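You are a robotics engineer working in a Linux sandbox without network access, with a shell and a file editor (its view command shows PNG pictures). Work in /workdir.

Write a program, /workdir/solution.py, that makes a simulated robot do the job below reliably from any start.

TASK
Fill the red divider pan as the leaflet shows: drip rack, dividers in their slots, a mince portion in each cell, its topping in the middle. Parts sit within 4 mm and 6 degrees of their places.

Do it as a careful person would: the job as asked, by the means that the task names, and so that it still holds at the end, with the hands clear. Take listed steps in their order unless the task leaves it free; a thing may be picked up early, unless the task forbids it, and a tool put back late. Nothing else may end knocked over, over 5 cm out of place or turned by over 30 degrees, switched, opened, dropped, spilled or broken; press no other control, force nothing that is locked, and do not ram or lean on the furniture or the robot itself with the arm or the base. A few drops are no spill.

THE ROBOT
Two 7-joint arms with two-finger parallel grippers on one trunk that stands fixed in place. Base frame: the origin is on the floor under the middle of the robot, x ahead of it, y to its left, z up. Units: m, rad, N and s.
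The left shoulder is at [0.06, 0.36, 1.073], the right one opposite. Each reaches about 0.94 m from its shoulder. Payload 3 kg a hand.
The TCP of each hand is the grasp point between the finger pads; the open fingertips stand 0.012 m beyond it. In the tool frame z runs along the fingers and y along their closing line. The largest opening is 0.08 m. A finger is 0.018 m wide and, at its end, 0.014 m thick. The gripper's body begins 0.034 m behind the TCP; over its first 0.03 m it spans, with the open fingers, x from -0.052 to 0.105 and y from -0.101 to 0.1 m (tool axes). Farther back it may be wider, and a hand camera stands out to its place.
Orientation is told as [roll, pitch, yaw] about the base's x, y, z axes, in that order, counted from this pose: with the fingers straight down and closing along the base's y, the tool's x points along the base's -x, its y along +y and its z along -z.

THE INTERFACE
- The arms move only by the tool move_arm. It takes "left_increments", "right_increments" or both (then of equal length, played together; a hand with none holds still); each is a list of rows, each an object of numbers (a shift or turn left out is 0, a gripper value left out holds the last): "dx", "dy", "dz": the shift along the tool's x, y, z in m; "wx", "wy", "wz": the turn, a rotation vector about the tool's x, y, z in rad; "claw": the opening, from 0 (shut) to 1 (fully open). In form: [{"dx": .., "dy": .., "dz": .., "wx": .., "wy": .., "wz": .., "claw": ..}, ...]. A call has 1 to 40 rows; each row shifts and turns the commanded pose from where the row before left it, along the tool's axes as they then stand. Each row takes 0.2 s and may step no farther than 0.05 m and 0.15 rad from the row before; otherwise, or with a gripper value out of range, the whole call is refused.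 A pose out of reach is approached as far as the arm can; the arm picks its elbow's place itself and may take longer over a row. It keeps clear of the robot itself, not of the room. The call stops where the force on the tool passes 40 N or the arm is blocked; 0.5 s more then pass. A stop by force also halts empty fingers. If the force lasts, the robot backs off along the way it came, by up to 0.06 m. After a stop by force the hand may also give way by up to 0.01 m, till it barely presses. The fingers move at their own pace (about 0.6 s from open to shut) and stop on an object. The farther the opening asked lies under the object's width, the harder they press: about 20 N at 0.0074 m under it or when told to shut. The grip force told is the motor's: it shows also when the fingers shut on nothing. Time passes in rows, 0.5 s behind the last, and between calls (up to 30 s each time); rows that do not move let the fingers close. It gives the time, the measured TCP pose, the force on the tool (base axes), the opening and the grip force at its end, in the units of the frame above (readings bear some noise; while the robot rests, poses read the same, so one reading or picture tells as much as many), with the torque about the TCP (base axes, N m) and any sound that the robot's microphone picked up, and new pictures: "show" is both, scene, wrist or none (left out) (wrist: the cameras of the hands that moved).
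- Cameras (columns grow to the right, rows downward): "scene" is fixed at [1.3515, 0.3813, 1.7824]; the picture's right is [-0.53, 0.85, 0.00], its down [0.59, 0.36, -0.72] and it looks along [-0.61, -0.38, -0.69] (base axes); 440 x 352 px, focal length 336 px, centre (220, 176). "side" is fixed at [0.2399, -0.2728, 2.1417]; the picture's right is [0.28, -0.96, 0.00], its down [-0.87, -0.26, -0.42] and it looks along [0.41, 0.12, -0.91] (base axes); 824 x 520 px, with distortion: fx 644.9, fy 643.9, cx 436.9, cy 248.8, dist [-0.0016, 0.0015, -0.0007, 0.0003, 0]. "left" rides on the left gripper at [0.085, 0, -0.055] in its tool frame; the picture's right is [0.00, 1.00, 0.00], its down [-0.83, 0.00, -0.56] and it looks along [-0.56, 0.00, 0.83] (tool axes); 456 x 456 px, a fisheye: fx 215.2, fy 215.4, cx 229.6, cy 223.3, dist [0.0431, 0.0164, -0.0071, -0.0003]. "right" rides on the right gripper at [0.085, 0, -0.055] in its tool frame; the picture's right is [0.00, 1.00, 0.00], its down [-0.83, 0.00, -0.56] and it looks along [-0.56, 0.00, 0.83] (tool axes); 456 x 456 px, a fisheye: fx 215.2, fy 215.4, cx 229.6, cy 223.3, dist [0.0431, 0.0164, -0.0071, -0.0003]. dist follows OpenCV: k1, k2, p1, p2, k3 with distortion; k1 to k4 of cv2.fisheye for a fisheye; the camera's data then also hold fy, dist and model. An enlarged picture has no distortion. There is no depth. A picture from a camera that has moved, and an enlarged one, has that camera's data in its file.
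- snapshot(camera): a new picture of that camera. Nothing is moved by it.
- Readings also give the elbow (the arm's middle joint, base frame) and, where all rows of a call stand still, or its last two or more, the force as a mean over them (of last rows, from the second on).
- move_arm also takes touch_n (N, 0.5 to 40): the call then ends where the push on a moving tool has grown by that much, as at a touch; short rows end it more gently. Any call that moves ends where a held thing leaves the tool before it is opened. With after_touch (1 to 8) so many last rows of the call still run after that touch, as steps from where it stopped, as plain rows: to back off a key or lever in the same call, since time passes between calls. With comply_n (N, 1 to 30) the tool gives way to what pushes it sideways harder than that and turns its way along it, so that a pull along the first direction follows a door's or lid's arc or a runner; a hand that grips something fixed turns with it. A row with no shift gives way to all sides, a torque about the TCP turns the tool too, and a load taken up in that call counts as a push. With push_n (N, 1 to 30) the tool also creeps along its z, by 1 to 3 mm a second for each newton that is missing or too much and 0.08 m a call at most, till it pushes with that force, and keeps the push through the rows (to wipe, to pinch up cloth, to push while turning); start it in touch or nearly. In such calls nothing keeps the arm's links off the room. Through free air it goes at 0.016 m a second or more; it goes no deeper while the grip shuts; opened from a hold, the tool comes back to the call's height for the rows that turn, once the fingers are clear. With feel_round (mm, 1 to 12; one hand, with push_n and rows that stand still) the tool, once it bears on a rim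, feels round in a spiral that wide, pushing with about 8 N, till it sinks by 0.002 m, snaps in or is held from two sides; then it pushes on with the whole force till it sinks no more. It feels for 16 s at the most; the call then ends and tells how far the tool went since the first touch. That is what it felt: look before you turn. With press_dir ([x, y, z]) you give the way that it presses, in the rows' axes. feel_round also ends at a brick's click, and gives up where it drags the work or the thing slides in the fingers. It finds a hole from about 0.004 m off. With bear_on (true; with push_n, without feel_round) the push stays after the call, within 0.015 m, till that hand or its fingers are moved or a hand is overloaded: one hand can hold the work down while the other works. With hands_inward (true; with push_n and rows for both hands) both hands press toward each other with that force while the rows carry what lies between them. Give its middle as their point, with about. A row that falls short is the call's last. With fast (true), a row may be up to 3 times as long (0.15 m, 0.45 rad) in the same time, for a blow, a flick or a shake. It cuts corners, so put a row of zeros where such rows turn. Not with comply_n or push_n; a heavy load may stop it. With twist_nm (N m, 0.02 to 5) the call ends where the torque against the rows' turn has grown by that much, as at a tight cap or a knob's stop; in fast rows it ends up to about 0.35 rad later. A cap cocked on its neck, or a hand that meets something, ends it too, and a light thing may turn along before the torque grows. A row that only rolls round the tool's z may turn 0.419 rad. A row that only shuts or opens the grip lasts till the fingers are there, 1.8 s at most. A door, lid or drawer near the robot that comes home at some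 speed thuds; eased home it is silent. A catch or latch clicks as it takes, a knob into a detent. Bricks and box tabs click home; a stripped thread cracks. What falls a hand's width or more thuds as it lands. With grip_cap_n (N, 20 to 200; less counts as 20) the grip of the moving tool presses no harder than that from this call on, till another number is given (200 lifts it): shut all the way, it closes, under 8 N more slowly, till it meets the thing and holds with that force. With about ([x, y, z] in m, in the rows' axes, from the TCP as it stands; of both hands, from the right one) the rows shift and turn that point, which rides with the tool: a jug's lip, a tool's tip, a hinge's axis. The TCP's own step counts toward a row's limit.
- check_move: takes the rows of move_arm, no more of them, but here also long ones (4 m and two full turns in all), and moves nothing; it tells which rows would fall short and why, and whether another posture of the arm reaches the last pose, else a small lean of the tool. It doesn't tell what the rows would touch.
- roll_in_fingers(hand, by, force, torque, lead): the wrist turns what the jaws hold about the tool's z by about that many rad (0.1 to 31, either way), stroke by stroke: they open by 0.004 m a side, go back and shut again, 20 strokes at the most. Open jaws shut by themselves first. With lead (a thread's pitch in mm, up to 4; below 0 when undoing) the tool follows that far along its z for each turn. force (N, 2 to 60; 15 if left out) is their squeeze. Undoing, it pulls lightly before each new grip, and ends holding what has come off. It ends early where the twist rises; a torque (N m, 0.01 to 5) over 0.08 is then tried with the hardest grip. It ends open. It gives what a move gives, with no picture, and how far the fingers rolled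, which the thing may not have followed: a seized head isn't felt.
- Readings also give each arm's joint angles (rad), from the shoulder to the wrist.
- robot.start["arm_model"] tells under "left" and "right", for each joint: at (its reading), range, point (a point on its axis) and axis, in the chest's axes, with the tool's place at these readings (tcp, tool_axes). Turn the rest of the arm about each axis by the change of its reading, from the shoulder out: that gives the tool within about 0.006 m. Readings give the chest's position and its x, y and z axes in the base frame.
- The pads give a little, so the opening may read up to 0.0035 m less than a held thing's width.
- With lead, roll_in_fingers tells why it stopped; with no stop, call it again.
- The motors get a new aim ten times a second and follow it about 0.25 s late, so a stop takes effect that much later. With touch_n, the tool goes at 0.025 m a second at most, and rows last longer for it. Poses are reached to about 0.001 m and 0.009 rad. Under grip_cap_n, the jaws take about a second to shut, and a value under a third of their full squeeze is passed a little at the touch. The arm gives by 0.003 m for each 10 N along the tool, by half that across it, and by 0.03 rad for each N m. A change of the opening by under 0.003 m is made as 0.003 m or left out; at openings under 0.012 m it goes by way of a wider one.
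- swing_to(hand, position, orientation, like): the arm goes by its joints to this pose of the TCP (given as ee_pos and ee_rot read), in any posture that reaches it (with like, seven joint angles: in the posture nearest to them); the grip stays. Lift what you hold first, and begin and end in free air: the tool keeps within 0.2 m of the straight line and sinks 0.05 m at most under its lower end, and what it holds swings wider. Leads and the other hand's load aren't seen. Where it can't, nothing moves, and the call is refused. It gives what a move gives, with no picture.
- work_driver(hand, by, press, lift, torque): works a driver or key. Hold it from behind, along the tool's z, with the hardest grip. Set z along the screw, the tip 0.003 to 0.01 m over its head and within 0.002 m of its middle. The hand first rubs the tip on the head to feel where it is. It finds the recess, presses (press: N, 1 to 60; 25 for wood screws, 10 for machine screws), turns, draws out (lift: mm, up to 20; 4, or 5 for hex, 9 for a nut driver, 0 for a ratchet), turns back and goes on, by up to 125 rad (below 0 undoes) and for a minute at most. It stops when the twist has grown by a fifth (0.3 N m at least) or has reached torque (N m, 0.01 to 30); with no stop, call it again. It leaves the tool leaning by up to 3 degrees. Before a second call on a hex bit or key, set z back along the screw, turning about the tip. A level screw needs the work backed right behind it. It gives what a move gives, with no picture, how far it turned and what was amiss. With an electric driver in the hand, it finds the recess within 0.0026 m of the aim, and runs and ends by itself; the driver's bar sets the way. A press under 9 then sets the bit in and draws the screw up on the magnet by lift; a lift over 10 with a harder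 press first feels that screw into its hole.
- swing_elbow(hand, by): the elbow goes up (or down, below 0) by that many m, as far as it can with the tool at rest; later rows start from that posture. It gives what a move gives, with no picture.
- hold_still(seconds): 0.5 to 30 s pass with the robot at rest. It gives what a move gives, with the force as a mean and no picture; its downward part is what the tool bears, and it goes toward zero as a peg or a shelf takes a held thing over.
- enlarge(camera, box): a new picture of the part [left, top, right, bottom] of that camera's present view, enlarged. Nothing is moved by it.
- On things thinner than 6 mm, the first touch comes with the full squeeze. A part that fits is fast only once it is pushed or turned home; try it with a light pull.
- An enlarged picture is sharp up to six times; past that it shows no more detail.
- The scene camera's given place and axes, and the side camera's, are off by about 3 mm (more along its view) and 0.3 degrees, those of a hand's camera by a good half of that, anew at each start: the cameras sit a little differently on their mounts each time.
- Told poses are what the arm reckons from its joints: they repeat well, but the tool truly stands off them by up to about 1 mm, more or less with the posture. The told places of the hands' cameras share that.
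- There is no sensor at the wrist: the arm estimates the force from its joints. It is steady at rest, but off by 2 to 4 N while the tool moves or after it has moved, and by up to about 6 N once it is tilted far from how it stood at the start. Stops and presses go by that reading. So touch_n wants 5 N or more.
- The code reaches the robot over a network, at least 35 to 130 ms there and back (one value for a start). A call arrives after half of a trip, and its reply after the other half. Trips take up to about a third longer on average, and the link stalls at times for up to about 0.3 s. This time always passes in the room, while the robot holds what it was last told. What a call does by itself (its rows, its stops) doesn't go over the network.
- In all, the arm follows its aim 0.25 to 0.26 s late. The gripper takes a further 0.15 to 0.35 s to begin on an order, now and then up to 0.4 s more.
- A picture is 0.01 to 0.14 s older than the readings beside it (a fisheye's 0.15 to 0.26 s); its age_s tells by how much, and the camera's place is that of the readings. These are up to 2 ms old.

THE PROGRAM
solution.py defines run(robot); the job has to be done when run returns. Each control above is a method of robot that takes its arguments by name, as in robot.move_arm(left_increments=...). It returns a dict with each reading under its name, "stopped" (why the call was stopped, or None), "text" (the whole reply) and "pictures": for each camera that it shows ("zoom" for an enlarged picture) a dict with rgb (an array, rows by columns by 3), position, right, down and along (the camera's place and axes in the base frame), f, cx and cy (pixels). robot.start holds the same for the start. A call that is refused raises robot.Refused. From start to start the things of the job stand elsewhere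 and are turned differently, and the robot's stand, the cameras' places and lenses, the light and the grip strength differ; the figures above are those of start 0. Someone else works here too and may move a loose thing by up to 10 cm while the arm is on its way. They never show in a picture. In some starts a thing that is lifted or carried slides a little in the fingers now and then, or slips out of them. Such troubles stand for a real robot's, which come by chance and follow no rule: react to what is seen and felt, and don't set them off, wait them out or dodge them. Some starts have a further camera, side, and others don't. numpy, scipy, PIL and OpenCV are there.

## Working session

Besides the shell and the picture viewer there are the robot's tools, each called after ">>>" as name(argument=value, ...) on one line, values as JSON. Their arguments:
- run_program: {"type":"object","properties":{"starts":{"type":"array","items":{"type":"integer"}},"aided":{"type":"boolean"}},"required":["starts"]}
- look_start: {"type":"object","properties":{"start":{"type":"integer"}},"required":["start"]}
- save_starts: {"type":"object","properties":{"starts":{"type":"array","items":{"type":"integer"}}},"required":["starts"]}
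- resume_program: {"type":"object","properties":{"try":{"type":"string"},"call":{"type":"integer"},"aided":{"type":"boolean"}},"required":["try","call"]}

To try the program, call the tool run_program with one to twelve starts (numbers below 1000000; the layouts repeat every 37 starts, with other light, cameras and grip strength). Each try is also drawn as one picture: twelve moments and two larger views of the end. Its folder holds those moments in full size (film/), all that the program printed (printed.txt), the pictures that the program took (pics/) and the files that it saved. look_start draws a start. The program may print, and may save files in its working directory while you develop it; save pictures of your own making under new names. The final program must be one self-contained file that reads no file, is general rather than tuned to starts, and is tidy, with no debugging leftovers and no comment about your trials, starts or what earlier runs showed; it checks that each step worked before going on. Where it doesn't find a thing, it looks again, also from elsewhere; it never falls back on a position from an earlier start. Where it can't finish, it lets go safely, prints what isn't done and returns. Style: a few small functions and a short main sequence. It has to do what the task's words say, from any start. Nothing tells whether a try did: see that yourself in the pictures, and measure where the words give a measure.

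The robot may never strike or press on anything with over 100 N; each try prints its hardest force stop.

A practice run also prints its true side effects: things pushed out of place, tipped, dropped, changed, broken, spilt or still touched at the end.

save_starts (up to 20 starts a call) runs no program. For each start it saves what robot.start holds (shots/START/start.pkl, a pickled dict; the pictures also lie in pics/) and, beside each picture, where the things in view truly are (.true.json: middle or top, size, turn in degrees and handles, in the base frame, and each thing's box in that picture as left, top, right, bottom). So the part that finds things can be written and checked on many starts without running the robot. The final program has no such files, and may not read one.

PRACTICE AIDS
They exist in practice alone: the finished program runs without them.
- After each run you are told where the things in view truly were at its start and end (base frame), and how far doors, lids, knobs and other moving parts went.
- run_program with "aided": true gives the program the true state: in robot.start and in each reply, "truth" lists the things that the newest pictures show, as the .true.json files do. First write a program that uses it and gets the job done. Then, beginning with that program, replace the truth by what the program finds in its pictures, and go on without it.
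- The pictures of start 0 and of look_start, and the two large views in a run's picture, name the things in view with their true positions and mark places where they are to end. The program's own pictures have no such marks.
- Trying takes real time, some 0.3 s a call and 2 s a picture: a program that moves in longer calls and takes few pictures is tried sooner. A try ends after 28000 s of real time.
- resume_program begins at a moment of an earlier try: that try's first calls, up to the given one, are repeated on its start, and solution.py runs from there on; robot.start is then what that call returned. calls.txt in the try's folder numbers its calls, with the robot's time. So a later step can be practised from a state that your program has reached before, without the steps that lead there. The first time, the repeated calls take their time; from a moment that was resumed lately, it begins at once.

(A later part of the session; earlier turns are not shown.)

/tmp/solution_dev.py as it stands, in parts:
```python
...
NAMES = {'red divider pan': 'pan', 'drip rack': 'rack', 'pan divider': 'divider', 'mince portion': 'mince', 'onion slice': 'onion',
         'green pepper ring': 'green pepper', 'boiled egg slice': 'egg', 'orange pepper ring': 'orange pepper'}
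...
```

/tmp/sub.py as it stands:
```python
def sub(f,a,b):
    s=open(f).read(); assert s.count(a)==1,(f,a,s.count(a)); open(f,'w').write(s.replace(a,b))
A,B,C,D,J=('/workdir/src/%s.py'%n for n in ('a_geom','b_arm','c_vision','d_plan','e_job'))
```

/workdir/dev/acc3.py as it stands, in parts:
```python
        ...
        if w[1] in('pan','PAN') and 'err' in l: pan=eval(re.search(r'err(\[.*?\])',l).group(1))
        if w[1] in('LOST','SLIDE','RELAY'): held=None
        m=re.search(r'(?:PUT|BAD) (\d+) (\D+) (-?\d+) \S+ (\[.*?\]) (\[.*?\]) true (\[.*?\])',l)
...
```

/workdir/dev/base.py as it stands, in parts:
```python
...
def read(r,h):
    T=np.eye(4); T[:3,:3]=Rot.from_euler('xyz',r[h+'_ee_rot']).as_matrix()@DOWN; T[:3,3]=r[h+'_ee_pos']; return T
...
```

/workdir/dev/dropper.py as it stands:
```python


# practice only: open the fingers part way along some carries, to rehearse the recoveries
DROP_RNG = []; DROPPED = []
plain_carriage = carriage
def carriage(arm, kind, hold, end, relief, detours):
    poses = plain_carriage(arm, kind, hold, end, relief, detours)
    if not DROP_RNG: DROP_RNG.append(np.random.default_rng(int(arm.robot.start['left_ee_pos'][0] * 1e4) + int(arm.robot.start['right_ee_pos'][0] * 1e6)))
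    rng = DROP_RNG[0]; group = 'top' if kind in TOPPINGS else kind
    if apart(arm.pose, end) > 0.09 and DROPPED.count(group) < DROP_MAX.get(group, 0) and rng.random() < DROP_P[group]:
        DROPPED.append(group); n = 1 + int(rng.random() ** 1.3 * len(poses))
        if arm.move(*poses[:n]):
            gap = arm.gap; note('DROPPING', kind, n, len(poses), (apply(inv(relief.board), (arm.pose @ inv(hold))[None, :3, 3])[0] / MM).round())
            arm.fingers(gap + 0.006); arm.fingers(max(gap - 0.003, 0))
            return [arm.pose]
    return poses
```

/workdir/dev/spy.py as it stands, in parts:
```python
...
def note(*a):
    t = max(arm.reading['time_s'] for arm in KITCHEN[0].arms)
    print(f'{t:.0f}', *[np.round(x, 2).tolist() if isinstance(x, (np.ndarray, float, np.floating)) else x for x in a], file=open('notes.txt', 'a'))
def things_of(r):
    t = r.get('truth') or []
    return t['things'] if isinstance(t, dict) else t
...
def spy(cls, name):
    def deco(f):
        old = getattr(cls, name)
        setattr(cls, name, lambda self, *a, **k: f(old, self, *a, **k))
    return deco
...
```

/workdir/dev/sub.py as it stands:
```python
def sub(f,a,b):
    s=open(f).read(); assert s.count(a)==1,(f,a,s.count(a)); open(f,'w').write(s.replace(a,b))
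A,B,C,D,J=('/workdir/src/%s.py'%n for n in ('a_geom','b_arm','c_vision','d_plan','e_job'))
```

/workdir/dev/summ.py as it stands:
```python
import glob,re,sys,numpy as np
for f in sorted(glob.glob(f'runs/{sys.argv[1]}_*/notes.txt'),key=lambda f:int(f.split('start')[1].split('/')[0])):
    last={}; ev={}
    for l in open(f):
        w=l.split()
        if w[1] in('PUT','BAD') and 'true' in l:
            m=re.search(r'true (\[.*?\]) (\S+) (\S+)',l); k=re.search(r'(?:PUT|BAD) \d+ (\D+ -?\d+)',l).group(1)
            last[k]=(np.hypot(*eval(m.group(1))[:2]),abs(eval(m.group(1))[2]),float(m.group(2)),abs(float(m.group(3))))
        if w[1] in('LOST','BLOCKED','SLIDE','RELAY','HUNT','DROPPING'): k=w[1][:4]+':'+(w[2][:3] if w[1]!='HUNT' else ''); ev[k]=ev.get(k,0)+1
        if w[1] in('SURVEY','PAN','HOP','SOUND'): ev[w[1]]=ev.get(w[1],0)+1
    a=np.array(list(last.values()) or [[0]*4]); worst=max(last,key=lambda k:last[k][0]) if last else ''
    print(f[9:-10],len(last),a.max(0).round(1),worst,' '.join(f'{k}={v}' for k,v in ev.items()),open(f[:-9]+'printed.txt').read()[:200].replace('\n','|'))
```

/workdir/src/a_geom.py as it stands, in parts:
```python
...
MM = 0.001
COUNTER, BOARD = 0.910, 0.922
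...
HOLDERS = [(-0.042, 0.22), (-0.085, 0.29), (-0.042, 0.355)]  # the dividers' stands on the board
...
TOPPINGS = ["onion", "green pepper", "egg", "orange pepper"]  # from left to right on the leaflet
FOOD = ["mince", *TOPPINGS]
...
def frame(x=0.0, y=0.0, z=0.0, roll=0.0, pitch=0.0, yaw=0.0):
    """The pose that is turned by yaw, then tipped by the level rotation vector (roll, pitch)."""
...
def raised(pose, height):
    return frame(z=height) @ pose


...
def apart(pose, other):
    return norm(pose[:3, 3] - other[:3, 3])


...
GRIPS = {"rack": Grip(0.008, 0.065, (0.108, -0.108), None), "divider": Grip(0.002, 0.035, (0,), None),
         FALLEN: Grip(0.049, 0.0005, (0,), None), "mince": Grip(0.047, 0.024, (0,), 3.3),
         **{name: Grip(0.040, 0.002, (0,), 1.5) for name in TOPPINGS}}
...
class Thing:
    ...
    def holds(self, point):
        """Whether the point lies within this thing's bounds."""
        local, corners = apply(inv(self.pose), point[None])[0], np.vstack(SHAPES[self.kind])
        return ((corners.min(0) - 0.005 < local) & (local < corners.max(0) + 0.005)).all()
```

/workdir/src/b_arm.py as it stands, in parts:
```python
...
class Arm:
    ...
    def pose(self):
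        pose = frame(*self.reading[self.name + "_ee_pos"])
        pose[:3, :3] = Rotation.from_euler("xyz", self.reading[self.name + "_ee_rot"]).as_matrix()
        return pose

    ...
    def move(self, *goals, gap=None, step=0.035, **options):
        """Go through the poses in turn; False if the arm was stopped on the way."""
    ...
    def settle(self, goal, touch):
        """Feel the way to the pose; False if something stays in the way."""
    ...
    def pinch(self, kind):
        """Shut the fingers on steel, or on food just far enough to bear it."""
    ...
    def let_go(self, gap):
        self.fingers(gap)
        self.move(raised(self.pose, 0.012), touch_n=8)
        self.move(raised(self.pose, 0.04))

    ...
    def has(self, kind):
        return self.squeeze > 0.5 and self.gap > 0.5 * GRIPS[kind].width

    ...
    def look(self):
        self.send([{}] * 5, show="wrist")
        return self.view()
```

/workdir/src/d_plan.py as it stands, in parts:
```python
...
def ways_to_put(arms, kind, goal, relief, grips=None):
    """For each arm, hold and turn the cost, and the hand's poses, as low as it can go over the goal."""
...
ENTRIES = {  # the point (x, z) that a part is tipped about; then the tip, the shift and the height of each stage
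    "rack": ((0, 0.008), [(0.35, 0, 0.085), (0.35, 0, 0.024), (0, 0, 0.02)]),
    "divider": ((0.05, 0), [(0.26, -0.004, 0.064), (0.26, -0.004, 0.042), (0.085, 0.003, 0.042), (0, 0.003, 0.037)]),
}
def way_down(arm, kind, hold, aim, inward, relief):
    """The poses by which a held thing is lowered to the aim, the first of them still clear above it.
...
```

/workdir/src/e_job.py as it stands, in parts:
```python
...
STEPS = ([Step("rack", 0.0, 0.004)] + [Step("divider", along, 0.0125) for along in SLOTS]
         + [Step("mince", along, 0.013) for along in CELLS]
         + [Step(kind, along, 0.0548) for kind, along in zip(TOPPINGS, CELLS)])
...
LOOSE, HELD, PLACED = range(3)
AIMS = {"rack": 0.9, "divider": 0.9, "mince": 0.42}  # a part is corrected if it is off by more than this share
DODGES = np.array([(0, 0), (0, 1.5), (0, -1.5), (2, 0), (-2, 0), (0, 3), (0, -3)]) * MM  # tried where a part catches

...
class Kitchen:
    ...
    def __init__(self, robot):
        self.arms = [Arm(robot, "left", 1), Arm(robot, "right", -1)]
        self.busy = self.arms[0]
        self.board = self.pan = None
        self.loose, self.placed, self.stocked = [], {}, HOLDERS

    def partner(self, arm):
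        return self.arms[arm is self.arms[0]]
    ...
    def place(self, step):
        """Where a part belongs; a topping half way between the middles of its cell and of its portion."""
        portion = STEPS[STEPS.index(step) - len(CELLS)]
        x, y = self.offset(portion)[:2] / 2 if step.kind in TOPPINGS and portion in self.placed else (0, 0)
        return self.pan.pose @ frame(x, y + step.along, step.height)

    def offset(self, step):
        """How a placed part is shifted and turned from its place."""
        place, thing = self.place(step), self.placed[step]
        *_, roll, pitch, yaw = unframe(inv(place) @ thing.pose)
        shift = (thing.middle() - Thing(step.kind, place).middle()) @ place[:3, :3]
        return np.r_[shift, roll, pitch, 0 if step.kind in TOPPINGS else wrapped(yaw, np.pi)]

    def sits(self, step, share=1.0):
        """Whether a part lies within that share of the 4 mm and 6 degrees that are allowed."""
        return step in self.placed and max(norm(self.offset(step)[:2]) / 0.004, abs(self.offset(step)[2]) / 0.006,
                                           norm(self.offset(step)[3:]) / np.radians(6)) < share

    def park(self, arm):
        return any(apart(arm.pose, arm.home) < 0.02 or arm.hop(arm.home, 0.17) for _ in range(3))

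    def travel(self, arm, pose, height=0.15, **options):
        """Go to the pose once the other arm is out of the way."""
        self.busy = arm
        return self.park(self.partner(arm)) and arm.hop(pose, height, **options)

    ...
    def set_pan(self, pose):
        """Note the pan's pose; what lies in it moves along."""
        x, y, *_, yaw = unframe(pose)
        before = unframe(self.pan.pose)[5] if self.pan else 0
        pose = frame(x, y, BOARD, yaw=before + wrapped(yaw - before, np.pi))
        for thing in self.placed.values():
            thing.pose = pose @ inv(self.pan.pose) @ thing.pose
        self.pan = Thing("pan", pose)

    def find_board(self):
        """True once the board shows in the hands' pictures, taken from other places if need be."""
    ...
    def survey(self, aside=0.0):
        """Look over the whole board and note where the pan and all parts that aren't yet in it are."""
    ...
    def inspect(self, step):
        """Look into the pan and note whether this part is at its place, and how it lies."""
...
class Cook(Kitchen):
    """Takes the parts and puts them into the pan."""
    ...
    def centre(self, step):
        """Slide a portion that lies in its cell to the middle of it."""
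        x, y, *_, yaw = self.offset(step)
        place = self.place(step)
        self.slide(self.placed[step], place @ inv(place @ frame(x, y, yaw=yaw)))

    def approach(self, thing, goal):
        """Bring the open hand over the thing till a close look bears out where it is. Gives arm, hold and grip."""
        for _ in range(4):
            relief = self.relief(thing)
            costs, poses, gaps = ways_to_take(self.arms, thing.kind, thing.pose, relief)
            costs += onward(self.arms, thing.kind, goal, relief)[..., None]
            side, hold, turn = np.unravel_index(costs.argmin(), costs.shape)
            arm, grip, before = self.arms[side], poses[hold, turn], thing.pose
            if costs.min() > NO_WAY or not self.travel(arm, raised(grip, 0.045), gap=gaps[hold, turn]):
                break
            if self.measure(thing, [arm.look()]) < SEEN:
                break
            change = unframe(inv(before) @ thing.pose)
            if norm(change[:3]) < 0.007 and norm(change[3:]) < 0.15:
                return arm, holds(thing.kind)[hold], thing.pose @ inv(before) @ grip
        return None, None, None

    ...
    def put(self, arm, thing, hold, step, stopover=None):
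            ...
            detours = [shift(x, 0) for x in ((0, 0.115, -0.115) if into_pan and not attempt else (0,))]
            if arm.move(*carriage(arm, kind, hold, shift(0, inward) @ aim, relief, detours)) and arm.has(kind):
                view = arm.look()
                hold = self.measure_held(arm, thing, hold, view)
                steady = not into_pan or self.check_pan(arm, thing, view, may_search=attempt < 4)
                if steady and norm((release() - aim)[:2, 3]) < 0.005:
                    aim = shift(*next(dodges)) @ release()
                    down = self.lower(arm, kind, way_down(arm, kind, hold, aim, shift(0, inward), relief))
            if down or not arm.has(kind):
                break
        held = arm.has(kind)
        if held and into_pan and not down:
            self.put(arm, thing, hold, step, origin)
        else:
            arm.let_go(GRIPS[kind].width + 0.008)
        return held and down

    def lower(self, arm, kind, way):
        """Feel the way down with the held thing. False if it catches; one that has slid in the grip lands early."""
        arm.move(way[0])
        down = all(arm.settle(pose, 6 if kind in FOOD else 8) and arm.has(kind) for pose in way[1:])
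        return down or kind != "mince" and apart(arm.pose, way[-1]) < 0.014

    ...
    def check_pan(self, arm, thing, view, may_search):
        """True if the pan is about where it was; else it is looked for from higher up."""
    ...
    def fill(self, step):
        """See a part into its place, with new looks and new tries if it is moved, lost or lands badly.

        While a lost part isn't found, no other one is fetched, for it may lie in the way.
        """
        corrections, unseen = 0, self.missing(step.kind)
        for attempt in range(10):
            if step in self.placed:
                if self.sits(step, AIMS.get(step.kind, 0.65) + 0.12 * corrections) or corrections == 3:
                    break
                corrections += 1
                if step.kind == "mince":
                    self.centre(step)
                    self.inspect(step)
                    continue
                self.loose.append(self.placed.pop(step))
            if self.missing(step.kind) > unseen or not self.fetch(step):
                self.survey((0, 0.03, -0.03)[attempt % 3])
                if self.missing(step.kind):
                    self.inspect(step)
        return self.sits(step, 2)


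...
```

```bash
cd /workdir; python - <<'E'
exec(open('dev/sub.py').read())
sub(J,'''AIMS = {"rack": 0.9, "divider": 0.9, "mince": 0.42}  # a part is corrected if it is off by more than this share
''','')
sub(J,'''        self.loose, self.placed, self.stocked = [], {}, HOLDERS
''','''        self.loose, self.placed, self.stocked = [], {}, HOLDERS
        self.releases = {}  # the arm that let a placed part go, and its pose then
''')
sub(J,'''        for thing in self.placed.values():
            thing.pose = pose @ inv(self.pan.pose) @ thing.pose
''','''        for thing in self.placed.values():
            thing.pose = pose @ inv(self.pan.pose) @ thing.pose
        if self.pan and apart(pose, self.pan.pose) > 0.005:
            self.releases.clear()
''')
sub(J,'''    def approach(self, thing, goal):''','''    def nudge(self, step):
        """Take a topping again just as it was let go, and shift it by most of what it lies off."""
        arm, grip = self.releases.pop(step)
        aim = frame(*self.pan.pose[:2, :2] @ self.offset(step)[:2] * -0.85) @ grip
        if self.travel(arm, raised(grip, 0.012), gap=GRIPS[step.kind].width + 0.012) and arm.settle(grip, 6):
            arm.pinch(step.kind)
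            if arm.has(step.kind) and arm.move(raised(grip, 0.004), raised(aim, 0.004)) and arm.settle(aim, 6):
                self.releases[step] = arm, aim
        arm.let_go(GRIPS[step.kind].width + 0.008)

    def approach(self, thing, goal):''')
sub(J,'''            if down or not arm.has(kind):
                break
        held = arm.has(kind)
''','''            if down or not arm.has(kind):
                break
        held = arm.has(kind)
        self.releases.pop(step, None)
        if down and into_pan:
            self.releases[step] = arm, arm.pose
''')
sub(J,'''                if self.sits(step, AIMS.get(step.kind, 0.65) + 0.12 * corrections) or corrections == 3:
                    break
                corrections += 1
                if step.kind == "mince":
                    self.centre(step)
                    self.inspect(step)
                    continue
''','''                if self.sits(step, (0.4 if step.kind in FOOD else 0.9) + 0.08 * corrections) or corrections == 4:
                    break
                corrections += 1
                if step.kind == "mince" or step.kind in TOPPINGS and step in self.releases and self.sits(step, 1.3):
                    self.centre(step) if step.kind == "mince" else self.nudge(step)
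                    self.inspect(step)
                    continue
''')
sub(J,"        for attempt in range(10):\n            if step in self.placed:","        for attempt in range(12):\n            if step in self.placed:")
E
cat >> dev/spy.py <<'E'
@spy(Cook, 'nudge')
def _(old, self, step): note('NUDGE', step.kind, self.offset(step)[:2] / MM); old(self, step)
E
sed -i "s/'SLIDE','RELAY'/'SLIDE','NUDGE','RELAY'/" dev/summ.py; sed -i "s/('LOST','SLIDE','RELAY')/('LOST','SLIDE','RELAY','NUDGE')/" dev/acc3.py
cat > dev/resume_entry.py <<'E'
SETS = {'old': [(0.26, -0.004, 0.064), (0.26, -0.004, 0.042), (0.085, 0.003, 0.042), (0, 0.003, 0.037)],
        'high': [(0.26, -0.003, 0.064), (0.26, -0.003, 0.046), (0.085, 0.0015, 0.0445), (0, 0.0015, 0.037)],
        'edge': [(0.35, -0.003, 0.064), (0.35, -0.003, 0.045), (0.35, 0, 0.042), (0.2, 0.001, 0.036), (0, 0.001, 0.034)],
        'straight': [(0, 0, 0.058), (0, 0, 0.037)]}
def run(robot):
    cook = Cook(robot); cook.now = 'divider'; cook.board = frame(*BOARD_AT, BOARD); cook.stocked = HOLDERS[1:]
    cook.hunt = lambda views: None
    cook.survey()
    for step in STEPS[:2]: cook.inspect(step)
    step = STEPS[1]; arm = cook.arms[0]; hold = holds('divider')[0]; cook.placed.pop(step)
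    def truth():
        T = things_of(arm.reading); pan = [t for t in T if NAMES.get(t['name']) == 'pan'][0]
        d = min([t for t in T if NAMES.get(t['name']) == 'divider'], key=lambda t: norm(np.subtract(t['centre'], pan['centre'])[:2]))
        return pan, d
    def seat():
        relief = cook.relief(); costs, poses = ways_to_put([arm], 'divider', cook.place(step), relief, hold[None])
        return poses[0, costs.argmin()], relief
    cases = [(ex, ey, ez) for ez in (0, -4) for ex, ey in ((3.5, 0), (-3.5, 0), (3, 1.8), (-3, 1.8), (0, 2.2))]
    for ex, ey, ez in cases:
        for name, stages in SETS.items():
            ENTRIES['divider'] = ((0.05, 0), stages)
            aim, relief = seat()
            cook.travel(arm, raised(aim, .065), gap=.012); cook.check_pan(arm, Thing('divider', cook.place(step)), arm.look(), True)
            aim, relief = seat(); arm.move(raised(aim, .065))
            arm.move(raised(aim, ez * MM)); arm.pinch('divider'); arm.move(raised(aim, .065))
            arm.look(); pan0, d0 = truth()
            off = cook.pan.pose @ frame(ex * MM, ey * MM) @ inv(cook.pan.pose)
            way = way_down(arm, 'divider', hold, off @ aim, np.eye(4), relief)
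            way = [raised(p, ez * MM * 0) for p in way]
            side = np.sign(((way[0] @ inv(hold))[:3, 2]) @ cook.pan.pose[:3, 0])
            n0 = len(open('notes.txt').readlines())
            ok = cook.lower(arm, 'divider', way); stops = sum('STOP' in l for l in open('notes.txt').readlines()[n0:])
            left = arm.pose[2, 3] - aim[2, 3]; arm.look(); pan1, d1 = truth()
            note('CASE', name, ex, ey, ez, 'side', side, 'ok', ok, 'stops', stops, 'left', left * 1000, 'pan', np.subtract(pan1['centre'], pan0['centre'])[:2] * 1000, 'tilt', d0['tilt'], d1['tilt'])
            if not ok:
                arm.move(raised(aim, .065)); arm.look(); pan1, d1 = truth()
                ENTRIES['divider'] = ((0.05, 0), SETS['high'])
                for k in range(6):
                    cook.check_pan(arm, Thing('divider', arm.pose @ inv(hold)), arm.look(), True); aim, relief = seat()
                    pan1, d1 = truth(); best = None
                    sgn = np.sign(np.subtract(d1['centre'], arm.pose[:3, 3]) @ arm.pose[:3, 0] + 1e-9) * (1, -1)[k % 2]
                    h = frame(0, 0, .0445) @ frame(pitch=sgn * np.radians(d1['tilt'])) @ frame(0, 0, -.0445) @ hold
                    if cook.lower(arm, 'divider', way_down(arm, 'divider', h, aim @ inv(hold) @ h, np.eye(4), relief)): break
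                    arm.move(raised(aim, .065))
            arm.let_go(.012)
    for arm in cook.arms: cook.park(arm)
E
grep -n "PUT" runs/041_start92/notes.txt | head -2; awk '$2>112 && $2<135' runs/041_start92/calls.txt | tail -8
```

```text
7:88 PUT 8 rack 0 0.84 [1.1, 1.0, -0.7] [-0.0, 0.0, 0.0] true [0.0, 1.0, 0.0] 0 0
12:126 PUT 11 divider 54 0.93 [1.1, 0.0, -0.7] [0.0, -0.0, -0.0] true [1.9, -0.5, 0.0] 0 -1
40 115.2 s move_arm
41 116.3 s move_arm
42 117.3 s move_arm
43 124.4 s move_arm
44 126.0 s move_arm
45 130.6 s move_arm
46 132.2 s move_arm
47 133.6 s move_arm
```

```bash
cd /workdir; ls; ls dev src; wc -l src/*; cat dev/build.sh; cat dev/rdiv.sh
```

```text
dev
out
pics
runs
shots
solution.py
src
start0
dev:
acc.py
acc2.py
acc3.py
aid1.py
aidlib.py
base.py
build.sh
cal.py
common.py
d005.npy
d007.npy
divset.py
divstat.py
divtest.py
dropper.py
ends.py
exp1.py
exp2.py
exp3.py
heldset.py
heldtest.py
holdertest.py
logs.py
meas.py
mont.py
plantest.py
rdiv.sh
reach.py
resume_div.py
resume_entry.py
resume_side.py
slips.py
spy.py
sub.py
summ.py
t_fall.py
t_grip.py
t_hunt.py
t_off.py
t_rib.py
t_stand.py
vt.py

src:
a_geom.py
b_arm.py
c_vision.py
d_plan.py
e_job.py
  124 src/a_geom.py
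  168 src/b_arm.py
  266 src/c_vision.py
  219 src/d_plan.py
  453 src/e_job.py
 1230 total
#!/bin/bash
cd /workdir
S="src/a_geom.py src/c_vision.py src/b_arm.py src/d_plan.py src/e_job.py"
if [ "$1" = dev ]; then cat $S dev/aidlib.py dev/spy.py > solution.py
elif [ "$1" = drop ]; then cat $S dev/aidlib.py dev/spy.py dev/dropper.py > solution.py; echo "$2" >> solution.py
else cat $S | grep -v TRACE > solution.py; fi
python -c "import solution" && rm -rf __pycache__
#!/bin/bash
# dev/rdiv.sh x y : build a resume program for the divider steps
cd /workdir
cat src/a_geom.py src/c_vision.py src/b_arm.py src/d_plan.py src/e_job.py > solution.py
echo -e "\n\nBOARD_AT = ($1, $2)" >> solution.py
cat ${3:-dev/resume_div.py} dev/aidlib.py dev/spy.py >> solution.py
python -c "import solution" && rm -rf __pycache__
```

```bash
cd /workdir; cat src/e_job.py
```

```text
# ---------------------------------------------------------------- keeping track of things

Step = namedtuple("Step", "kind along height")  # where a part belongs, along the pan and above its underside
STEPS = ([Step("rack", 0.0, 0.004)] + [Step("divider", along, 0.0125) for along in SLOTS]
         + [Step("mince", along, 0.013) for along in CELLS]
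         + [Step(kind, along, 0.0548) for kind, along in zip(TOPPINGS, CELLS)])
SEEN, CLEAR = 0.42, 0.55  # how well an outline has to fit for the thing to count as seen, and as seen for sure
SLACK = {  # how far a thing may be off where it is expected: when loose, in the hand and in the pan
    "rack": ((8, 8, 5, 3, 3, 4), (2, 1, 3, 2, 2, 1), (3, 3, 3, 2, 2, 2)),
    "divider": ((1.5, 3, 1, 0.3, 0.3, 2), None, (1.5, 1, 3, 0.3, 2, 1.5)),
    FALLEN: ((8, 8, 10, 12, 12, 8), None, None),
    "mince": ((4, 4, 3, 5, 5, 3), (0.1, 0.1, 3, 0.3, 1, 0.3), (4, 3, 0.2, 0.2, 0.2, 3)),
    **{name: ((4, 4, 3, 5, 5, 0.1), (1, 0.1, 1, 0.1, 3, 0.1), (4, 4, 0.3, 2, 2, 0.1)) for name in TOPPINGS},
}
LOOSE, HELD, PLACED = range(3)
DODGES = np.array([(0, 0), (0, 1.5), (0, -1.5), (2, 0), (-2, 0), (0, 3), (0, -3)]) * MM  # tried where a part catches


def alike(kind):
    return ("divider", FALLEN) if "divider" in kind else (kind,)


def nearest(views, pose):
    return sorted(views, key=lambda view: norm(view.eye - pose[:3, 3]))[:2]


class Kitchen:
    """What is known of the things on the counter, and the ways to look for them."""

    def __init__(self, robot):
        self.arms = [Arm(robot, "left", 1), Arm(robot, "right", -1)]
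        self.busy = self.arms[0]
        self.board = self.pan = None
        self.loose, self.placed, self.stocked = [], {}, HOLDERS
        self.releases = {}  # the arm that let a placed part go, and its pose then

    def partner(self, arm):
        return self.arms[arm is self.arms[0]]

    def others(self, thing=None):
        return [other for other in (self.pan, *self.loose, *self.placed.values()) if other not in (None, thing)]

    def relief(self, without=None):
        return Relief(self.board, self.others(without))

    def missing(self, kind):
        """How many parts of this kind aren't accounted for."""
        kinds = alike(kind)
        return sum(step.kind in kinds for step in STEPS) - sum(thing.kind in kinds for thing in self.others())

    def place(self, step):
        """Where a part belongs; a topping half way between the middles of its cell and of its portion."""
        portion = STEPS[STEPS.index(step) - len(CELLS)]
        x, y = self.offset(portion)[:2] / 2 if step.kind in TOPPINGS and portion in self.placed else (0, 0)
        return self.pan.pose @ frame(x, y + step.along, step.height)

    def offset(self, step):
        """How a placed part is shifted and turned from its place."""
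        place, thing = self.place(step), self.placed[step]
        *_, roll, pitch, yaw = unframe(inv(place) @ thing.pose)
        shift = (thing.middle() - Thing(step.kind, place).middle()) @ place[:3, :3]
        return np.r_[shift, roll, pitch, 0 if step.kind in TOPPINGS else wrapped(yaw, np.pi)]

    def sits(self, step, share=1.0):
        """Whether a part lies within that share of the 4 mm and 6 degrees that are allowed."""
        return step in self.placed and max(norm(self.offset(step)[:2]) / 0.004, abs(self.offset(step)[2]) / 0.006,
                                           norm(self.offset(step)[3:]) / np.radians(6)) < share

    def park(self, arm):
        return any(apart(arm.pose, arm.home) < 0.02 or arm.hop(arm.home, 0.17) for _ in range(3))

    def travel(self, arm, pose, height=0.15, **options):
        """Go to the pose once the other arm is out of the way."""
        self.busy = arm
        return self.park(self.partner(arm)) and arm.hop(pose, height, **options)

    def look_down(self, place, height, ways=8, holder=None):
        """A picture from as nearly that high above the place as an arm gets, turned in one of so many ways."""
        options = []
        for arm, way in product([holder] if holder else self.arms, range(ways)):
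            wanted = place @ frame(z=height, yaw=2 * np.pi * way / ways) @ frame(pitch=0.3) @ inv(CAMERA)
            pose = arm.within_reach(wanted)
            cost = 2 * apart(pose, wanted) + 0.012 * abs(arm.twist(pose) - arm.twist(arm.pose))
            cost += 0.03 * (arm is not self.busy) + (abs(arm.twist(pose)) > 2.4 or arm.trespasses(pose))
            options.append((cost, arm, pose))
        _, arm, pose = min(options, key=lambda option: option[0])
        self.travel(arm, pose, max(height - 0.08, 0.15), gap=None if holder else 0.08)
        return arm.look()

    def fit(self, thing, pose, views, slack, reach, outlines=OUTLINES):
        others = self.others(thing)
        twins = [other for other in others if other.kind == thing.kind == "mince" and outlines is OUTLINES]
        return fit(outlines[thing.kind], pose, views, slack, reach, others, twins)

    def measure(self, thing, views, reach=0.005):
        """Set a loose thing's pose right by the pictures; how well it then fits them."""
        pose, quality = self.fit(thing, thing.pose, views, SLACK[thing.kind][LOOSE], reach)
        fits = [(quality, quality, levelled(pose) if thing.kind == FALLEN else pose)]
        if thing.kind in FOOD:
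            ways = rests(thing.kind, thing.pose, self.board)
            fits = fits if pose[2, 3] > min(way[2, 3] for way in ways) - 0.003 else []
            for way in ways:
                slack = (8, 8, 0.7, 0.5, 0.5, 8) if way[2, 2] > 0.999 else (8, 8, 2, 3, 3, 8)
                pose, quality = self.fit(thing, way, views, slack, reach)
                fits.append((quality + 0.08, quality, pose))
        _, quality, thing.pose = max(fits, key=lambda result: result[0])
        return quality

    def search(self, kind, views):
        """Add to the loose things those of this kind that are missing and show in the pictures."""
        rated, count = [], self.missing(kind)
        for likeness, pose in spot(kind, views, self.board[:2, 3], BOARD_HALF + 0.13)[:2 * count + 4]:
            thing = Thing(kind, pose)
            if not any(other.holds(thing.middle()) for other in self.others() if other.kind != "rack"):
                quality = self.measure(thing, nearest(views, pose), 0.008)
                astray = abs(apply(inv(self.board), thing.middle()[None])[0, :2]) - BOARD_HALF - 0.03
                rated.append((likeness * quality - norm(astray.clip(0)), quality, thing))
        found = []
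        for rating, quality, thing in sorted(rated, key=lambda entry: -entry[0]):
            if rating > 0.06 and quality > SEEN and not any(other.holds(thing.middle()) for other in found):
                found.append(thing)
        self.loose += found[:count]

    def hunt(self, views):
        """Look from both sides at what seems likeliest to be a missing divider, be it lying or standing."""
        guesses = [(likeness, Thing(kind, pose)) for kind in alike("divider")
                   for likeness, pose in spot(kind, views, self.board[:2, 3], BOARD_HALF + 0.08)[:16]]
        rated = {thing: likeness * self.measure(thing, nearest(views, thing.pose), 0.008) for likeness, thing in guesses
                 if not any(other.holds(thing.middle() + (0, 0, 0.008)) for other in self.others())}
        for thing in sorted(rated, key=rated.get, reverse=True)[:2]:
            x, y, *_, yaw = unframe(thing.pose)
            foot = frame(x, y, BOARD, yaw=yaw)
            sides = [self.look_down(foot @ frame(y=aside), 0.19) for aside in (-0.07, 0.07)]
            if thing.kind == FALLEN:
                quality = self.measure(thing, sides)
            else:
                fits = [self.fit(thing, foot @ frame(along, z=height), sides, (10, 5, 3, 3, 3, 4), 0.005, FROM_ASIDE)
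                        for along in (-0.012, 0, 0.012) for height in (0, 0.012)]
                thing.pose, quality = max(fits, key=lambda result: result[1])
            TRACE.append(quality)
            if quality > 0.5:
                return self.loose.append(thing)

    def fit_pan(self, pose, views, reach, held=()):
        """The pan's pose by its rim and the dividers in it, and how well it fits."""
        slots = [SLOT_LINES[step.along] for step in self.placed if step.kind == "divider"]
        inside = [thing for thing in self.placed.values() if thing.kind != "divider"]
        slack = (reach / MM, reach / MM, 1, 0.2, 0.2, reach / MM / 2)
        return fit(slots + OUTLINES["pan"], pose, views, slack, reach, [*inside, *held])

    def locate_pan(self, views):
        """Find the pan, where it was or elsewhere. True if it is seen."""
        pose, quality = self.fit_pan(self.pan.pose, views, 0.006) if self.pan else (None, 0)
        if quality < CLEAR:
            fits = [fit(OUTLINES["pan"], guess, nearest(views, guess), (8, 8, 1, 0.2, 0.2, 4))
                    for _, guess in spot("pan", views, self.board[:2, 3], BOARD_HALF + 0.08)[:3]]
            pose, quality = max(fits + [(pose, quality)], key=lambda result: result[1])
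        if quality > SEEN:
            self.set_pan(pose)
        return quality > SEEN

    def set_pan(self, pose):
        """Note the pan's pose; what lies in it moves along."""
        x, y, *_, yaw = unframe(pose)
        before = unframe(self.pan.pose)[5] if self.pan else 0
        pose = frame(x, y, BOARD, yaw=before + wrapped(yaw - before, np.pi))
        for thing in self.placed.values():
            thing.pose = pose @ inv(self.pan.pose) @ thing.pose
        if self.pan and apart(pose, self.pan.pose) > 0.005:
            self.releases.clear()
        self.pan = Thing("pan", pose)

    def find_board(self):
        """True once the board shows in the hands' pictures, taken from other places if need be."""
        views = [arm.view() for arm in self.arms]
        for x in (0.55, 0.7, None):
            found = spot("board", views, (0.65, 0.1), (0.35, 0.7))
            if found and found[0][0] > 0.3:
                self.board = found[0][1]
                return True
            views += [self.look_down(frame(x, y, BOARD), 0.36) for y in (0.4, -0.2) if x]
        return False

    def survey(self, aside=0.0):
        """Look over the whole board and note where the pan and all parts that aren't yet in it are."""
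        places = sorted((0.32, 0.11, -0.11, -0.32), key=lambda y: -y * self.busy.side)
        views = [self.look_down(self.board @ frame(aside, y + aside), 0.3) for y in places]
        for _, pose in spot("board", views, self.board[:2, 3], BOARD_HALF + 0.1)[:1]:
            x, y, *_, yaw = unframe(fit(OUTLINES["board"], pose, views, (10, 10, 1, 0.2, 0.2, 2))[0])
            self.board = frame(x, y, BOARD, yaw=yaw)
        self.loose = []
        if not self.locate_pan(views):
            return
        dividers = [Thing("divider", self.board @ frame(x, y, yaw=np.pi / 2)) for x, y in self.stocked]
        self.loose += [thing for thing in dividers if self.measure(thing, nearest(views, thing.pose), 0.003) > SEEN]
        for kind in ("rack", "mince", "green pepper", "orange pepper", "egg", "onion"):
            if self.missing(kind):
                self.search(kind, views)
        if self.missing("divider"):
            self.hunt(views)

    def inspect(self, step):
        """Look into the pan and note whether this part is at its place, and how it lies."""
        aside = -np.copysign(0.06, step.along) if step.kind == "divider" else 0
        views = [self.look_down(self.pan.pose @ frame(0, step.along + aside), 0.19, 4 if step.kind in FOOD else 2)]
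        self.placed.pop(step, None)
        if self.locate_pan(views):
            thing = Thing(step.kind, self.place(step))
            shifts = (0, -0.006, 0.006) if step.kind in FOOD else (0,)
            fits = [self.fit(thing, thing.pose @ frame(x), views, SLACK[step.kind][PLACED],
                             0.008 if step.kind in FOOD else 0.004, IN_PAN) for x in shifts]
            thing.pose, quality = max(fits, key=lambda result: result[1])
            TRACE.append(quality)
            if quality > 0.5:
                self.placed[step] = thing


# ---------------------------------------------------------------- the job

class Cook(Kitchen):
    """Takes the parts and puts them into the pan."""

    def goal(self, step):
        """Where a part is to be let go: at its place, but mince far enough in to pass the rack's handles."""
        if step.kind != "mince":
            return self.place(step)
        along = np.clip(step.along, *self.offset(STEPS[0])[1] + np.array([-0.0803, 0.0803]))
        return self.pan.pose @ frame(0, along, step.height)

    def slide(self, thing, motion):
        """Draw a thing along with the shut fingertips on its top."""
        arm, pose = way_to_slide(self.arms, thing, motion, self.relief(thing)) or (None, None)
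        if arm and self.travel(arm, raised(pose, 0.005), gap=0):
            arm.draw(motion)

    def loosen(self, thing):
        """Slide a thing that is hemmed in or too far off to where it can be gripped. True if it is seen there."""
        if self.measure(thing, [self.look_down(frame(*thing.pose[:3, 3]), 0.19)]) < SEEN:
            return False
        motion = best_shift(self.arms, thing, self.relief(thing))
        self.slide(thing, motion)
        self.loose.remove(thing)
        views = [self.look_down(motion @ frame(*thing.pose[:3, 3]), 0.24)]
        self.hunt(views) if thing.kind == FALLEN else self.search(thing.kind, views)
        return not self.missing(thing.kind)

    def centre(self, step):
        """Slide a portion that lies in its cell to the middle of it."""
        x, y, *_, yaw = self.offset(step)
        place = self.place(step)
        self.slide(self.placed[step], place @ inv(place @ frame(x, y, yaw=yaw)))

    def nudge(self, step):
        """Take a topping again just as it was let go, and shift it by most of what it lies off."""
        arm, grip = self.releases.pop(step)
        aim = frame(*self.pan.pose[:2, :2] @ self.offset(step)[:2] * -0.85) @ grip
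        if self.travel(arm, raised(grip, 0.012), gap=GRIPS[step.kind].width + 0.012) and arm.settle(grip, 6):
            arm.pinch(step.kind)
            if arm.has(step.kind) and arm.move(raised(grip, 0.004), raised(aim, 0.004)) and arm.settle(aim, 6):
                self.releases[step] = arm, aim
        arm.let_go(GRIPS[step.kind].width + 0.008)

    def approach(self, thing, goal):
        """Bring the open hand over the thing till a close look bears out where it is. Gives arm, hold and grip."""
        for _ in range(4):
            relief = self.relief(thing)
            costs, poses, gaps = ways_to_take(self.arms, thing.kind, thing.pose, relief)
            costs += onward(self.arms, thing.kind, goal, relief)[..., None]
            side, hold, turn = np.unravel_index(costs.argmin(), costs.shape)
            arm, grip, before = self.arms[side], poses[hold, turn], thing.pose
            if costs.min() > NO_WAY or not self.travel(arm, raised(grip, 0.045), gap=gaps[hold, turn]):
                break
            if self.measure(thing, [arm.look()]) < SEEN:
                break
            change = unframe(inv(before) @ thing.pose)
            if norm(change[:3]) < 0.007 and norm(change[3:]) < 0.15:
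                return arm, holds(thing.kind)[hold], thing.pose @ inv(before) @ grip
        return None, None, None

    def take(self, thing, goal):
        """Grip the thing and lift it a little. Gives the arm and its hold, or None."""
        arm, hold, grip = self.approach(thing, goal)
        if arm is None:
            return None
        kind, gap, up = thing.kind, arm.gap, frame(*thing.pose[:3, 2] * 0.02) @ grip
        if kind == FALLEN and top_side(arm.magnify(thing.parts()[0]), thing.pose) < 0:
            thing.pose = thing.pose @ frame(yaw=np.pi)
        arm.move(raised(up, arm.pose[2, 3] - up[2, 3]), up)
        if arm.settle(grip, 6):
            if kind == FALLEN:  # so thin that the fingertips have to touch the board
                arm.move(raised(arm.pose, -0.004), touch_n=6, step=0.0005)
            arm.pinch(kind)
            self.stocked = [(x, y) for x, y in self.stocked if apart(self.board @ frame(x, y), thing.pose) > 0.02]
            if arm.has(kind) and arm.gap < GRIPS[kind].width + 0.004:
                if any(not arm.has(kind) or arm.move(up) for _ in range(3)) and arm.has(kind):
                    return self.upend(arm, thing) if kind == FALLEN else (arm, hold)
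        arm.let_go(gap)
        return None

    def upend(self, arm, thing):
        """Pass a divider that is held by its edges to the other hand, and take it back by its faces.

        Gives the arm and its hold; if it goes wrong, None, and the divider is laid down again.
        """
        other, quarter = self.partner(arm), -arm.side * np.pi / 2
        meeting = frame(0.66, 0, 1.12, roll=quarter / 2, yaw=quarter)
        top = np.sign(arm.pose[:3, 1] @ thing.pose[:3, 1])
        crosswise = meeting @ frame(z=-0.0115, roll=-top * np.pi / 2) @ frame(z=-0.0245)
        if (self.travel(arm, meeting) and other.take_from(arm, crosswise @ BY_END)
                and other.move(meeting @ inv(UPENDED) @ BY_END) and arm.take_from(other, meeting) and self.park(other)):
            thing.kind = "divider"
            return arm, UPENDED
        for holder in self.arms:
            if holder.has("divider"):
                self.set_down(holder, stopovers(FALLEN, self.relief(thing))[0])
        return None

    def set_down(self, arm, place):
        """Lower whatever the hand holds till it touches, and let it go."""
        self.travel(arm, raised(place, 0.13), 0.2)
        arm.settle(raised(place, 0.012), 6)
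        arm.let_go(0.08)

    def put(self, arm, thing, hold, step, stopover=None):
        """Carry the thing to its place, or to the stopover, and let it go there. False if it doesn't get there.

        One that won't go into the pan is taken back to where it came from.
        """
        kind, origin, into_pan = thing.kind, thing.pose, stopover is None

        def release():
            costs, poses = ways_to_put([arm], kind, self.goal(step) if into_pan else stopover, relief, hold[None])
            return poses[0, costs.argmin()]

        def shift(x, y):
            return self.pan.pose @ frame(x, y) @ inv(self.pan.pose)

        inward = -np.copysign(0.004, step.along) if into_pan and abs(step.along) > 0.07 else 0
        dodges, down = cycle(DODGES), False
        for attempt in range(8):
            relief = self.relief(thing)
            aim = release()
            detours = [shift(x, 0) for x in ((0, 0.115, -0.115) if into_pan and not attempt else (0,))]
            if arm.move(*carriage(arm, kind, hold, shift(0, inward) @ aim, relief, detours)) and arm.has(kind):
                view = arm.look()
                hold = self.measure_held(arm, thing, hold, view)
                steady = not into_pan or self.check_pan(arm, thing, view, may_search=attempt < 4)
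                if steady and norm((release() - aim)[:2, 3]) < 0.005:
                    aim = shift(*next(dodges)) @ release()
                    down = self.lower(arm, kind, way_down(arm, kind, hold, aim, shift(0, inward), relief))
            if down or not arm.has(kind):
                break
        held = arm.has(kind)
        self.releases.pop(step, None)
        if down and into_pan:
            self.releases[step] = arm, arm.pose
        if held and into_pan and not down:
            self.put(arm, thing, hold, step, origin)
        else:
            arm.let_go(GRIPS[kind].width + 0.008)
        return held and down

    def lower(self, arm, kind, way):
        """Feel the way down with the held thing. False if it catches; one that has slid in the grip lands early."""
        arm.move(way[0])
        down = all(arm.settle(pose, 6 if kind in FOOD else 8) and arm.has(kind) for pose in way[1:])
        return down or kind != "mince" and apart(arm.pose, way[-1]) < 0.014

    def measure_held(self, arm, thing, hold, view):
        """The hold as the picture shows it, since things slide in the fingers."""
        thing.pose, slack = arm.pose @ inv(hold), SLACK[thing.kind][HELD]
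        if slack:
            pose, quality = self.fit(thing, thing.pose, [view], slack, 0.004)
            TRACE.append(quality)
            thing.pose = pose if quality > SEEN else thing.pose
        return inv(thing.pose) @ arm.pose

    def check_pan(self, arm, thing, view, may_search):
        """True if the pan is about where it was; else it is looked for from higher up."""
        pose, quality = self.fit_pan(self.pan.pose, [view], 0.003, [thing])
        TRACE.append(quality)
        steep = view.eye[2] > BOARD + 0.115
        if quality > CLEAR and apart(pose, self.pan.pose) < (0.004 if steep else 0.007):
            self.set_pan(pose if steep else self.pan.pose)
        elif may_search:
            self.locate_pan([self.look_down(self.pan.pose, 0.3, holder=arm)])
            return False
        return True

    def fetch(self, step):
        """Bring the handiest part of this kind to its place, or one move nearer to it. False if that goes wrong."""
        goal = self.goal(step)
        routes = [(*route(self.arms, thing.kind, thing.pose, goal, self.relief(thing)), thing)
                  for thing in self.loose if thing.kind in alike(step.kind)]
        if not routes:
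            return False
        cost, stopover, thing = min(routes, key=lambda option: option[0] + 20 * apart(option[2].pose, goal))
        if cost > NO_WAY:
            return thing.kind in (*FOOD, FALLEN) and self.loosen(thing)
        taken = self.take(thing, goal if stopover is None else stopover)
        if not taken:
            return False
        if self.put(taken[0], thing, taken[1], step, stopover) and stopover is not None:
            thing.pose = stopover
            return True
        self.loose.remove(thing)
        self.inspect(step)
        return step in self.placed

    def fill(self, step):
        """See a part into its place, with new looks and new tries if it is moved, lost or lands badly.

        While a lost part isn't found, no other one is fetched, for it may lie in the way.
        """
        corrections, unseen = 0, self.missing(step.kind)
        for attempt in range(12):
            if step in self.placed:
                if self.sits(step, (0.4 if step.kind in FOOD else 0.9) + 0.08 * corrections) or corrections == 4:
                    break
                corrections += 1
                if step.kind == "mince" or step.kind in TOPPINGS and step in self.releases and self.sits(step, 1.3):
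                    self.centre(step) if step.kind == "mince" else self.nudge(step)
                    self.inspect(step)
                    continue
                self.loose.append(self.placed.pop(step))
            if self.missing(step.kind) > unseen or not self.fetch(step):
                self.survey((0, 0.03, -0.03)[attempt % 3])
                if self.missing(step.kind):
                    self.inspect(step)
        return self.sits(step, 2)


def run(robot):
    cook = Cook(robot)
    try:
        for aside in (0, -0.04, 0.04) if cook.find_board() else ():
            cook.survey(aside)
            if cook.pan and not any(cook.missing(step.kind) for step in STEPS):
                break
        if cook.pan and all(cook.fill(step) for step in STEPS):
            for step in STEPS[-len(TOPPINGS):-1]:
                cook.inspect(step)
                if not cook.sits(step, 0.9):
                    cook.fill(step)
    except robot.Refused as refusal:
        print("A move was refused:", refusal)
    for arm in cook.arms:
        cook.park(arm)
    for step in STEPS:
        if not cook.sits(step):
            print(f"Not done: the {step.kind} at {step.along / MM:+.0f} mm along the pan isn't at its place")
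```

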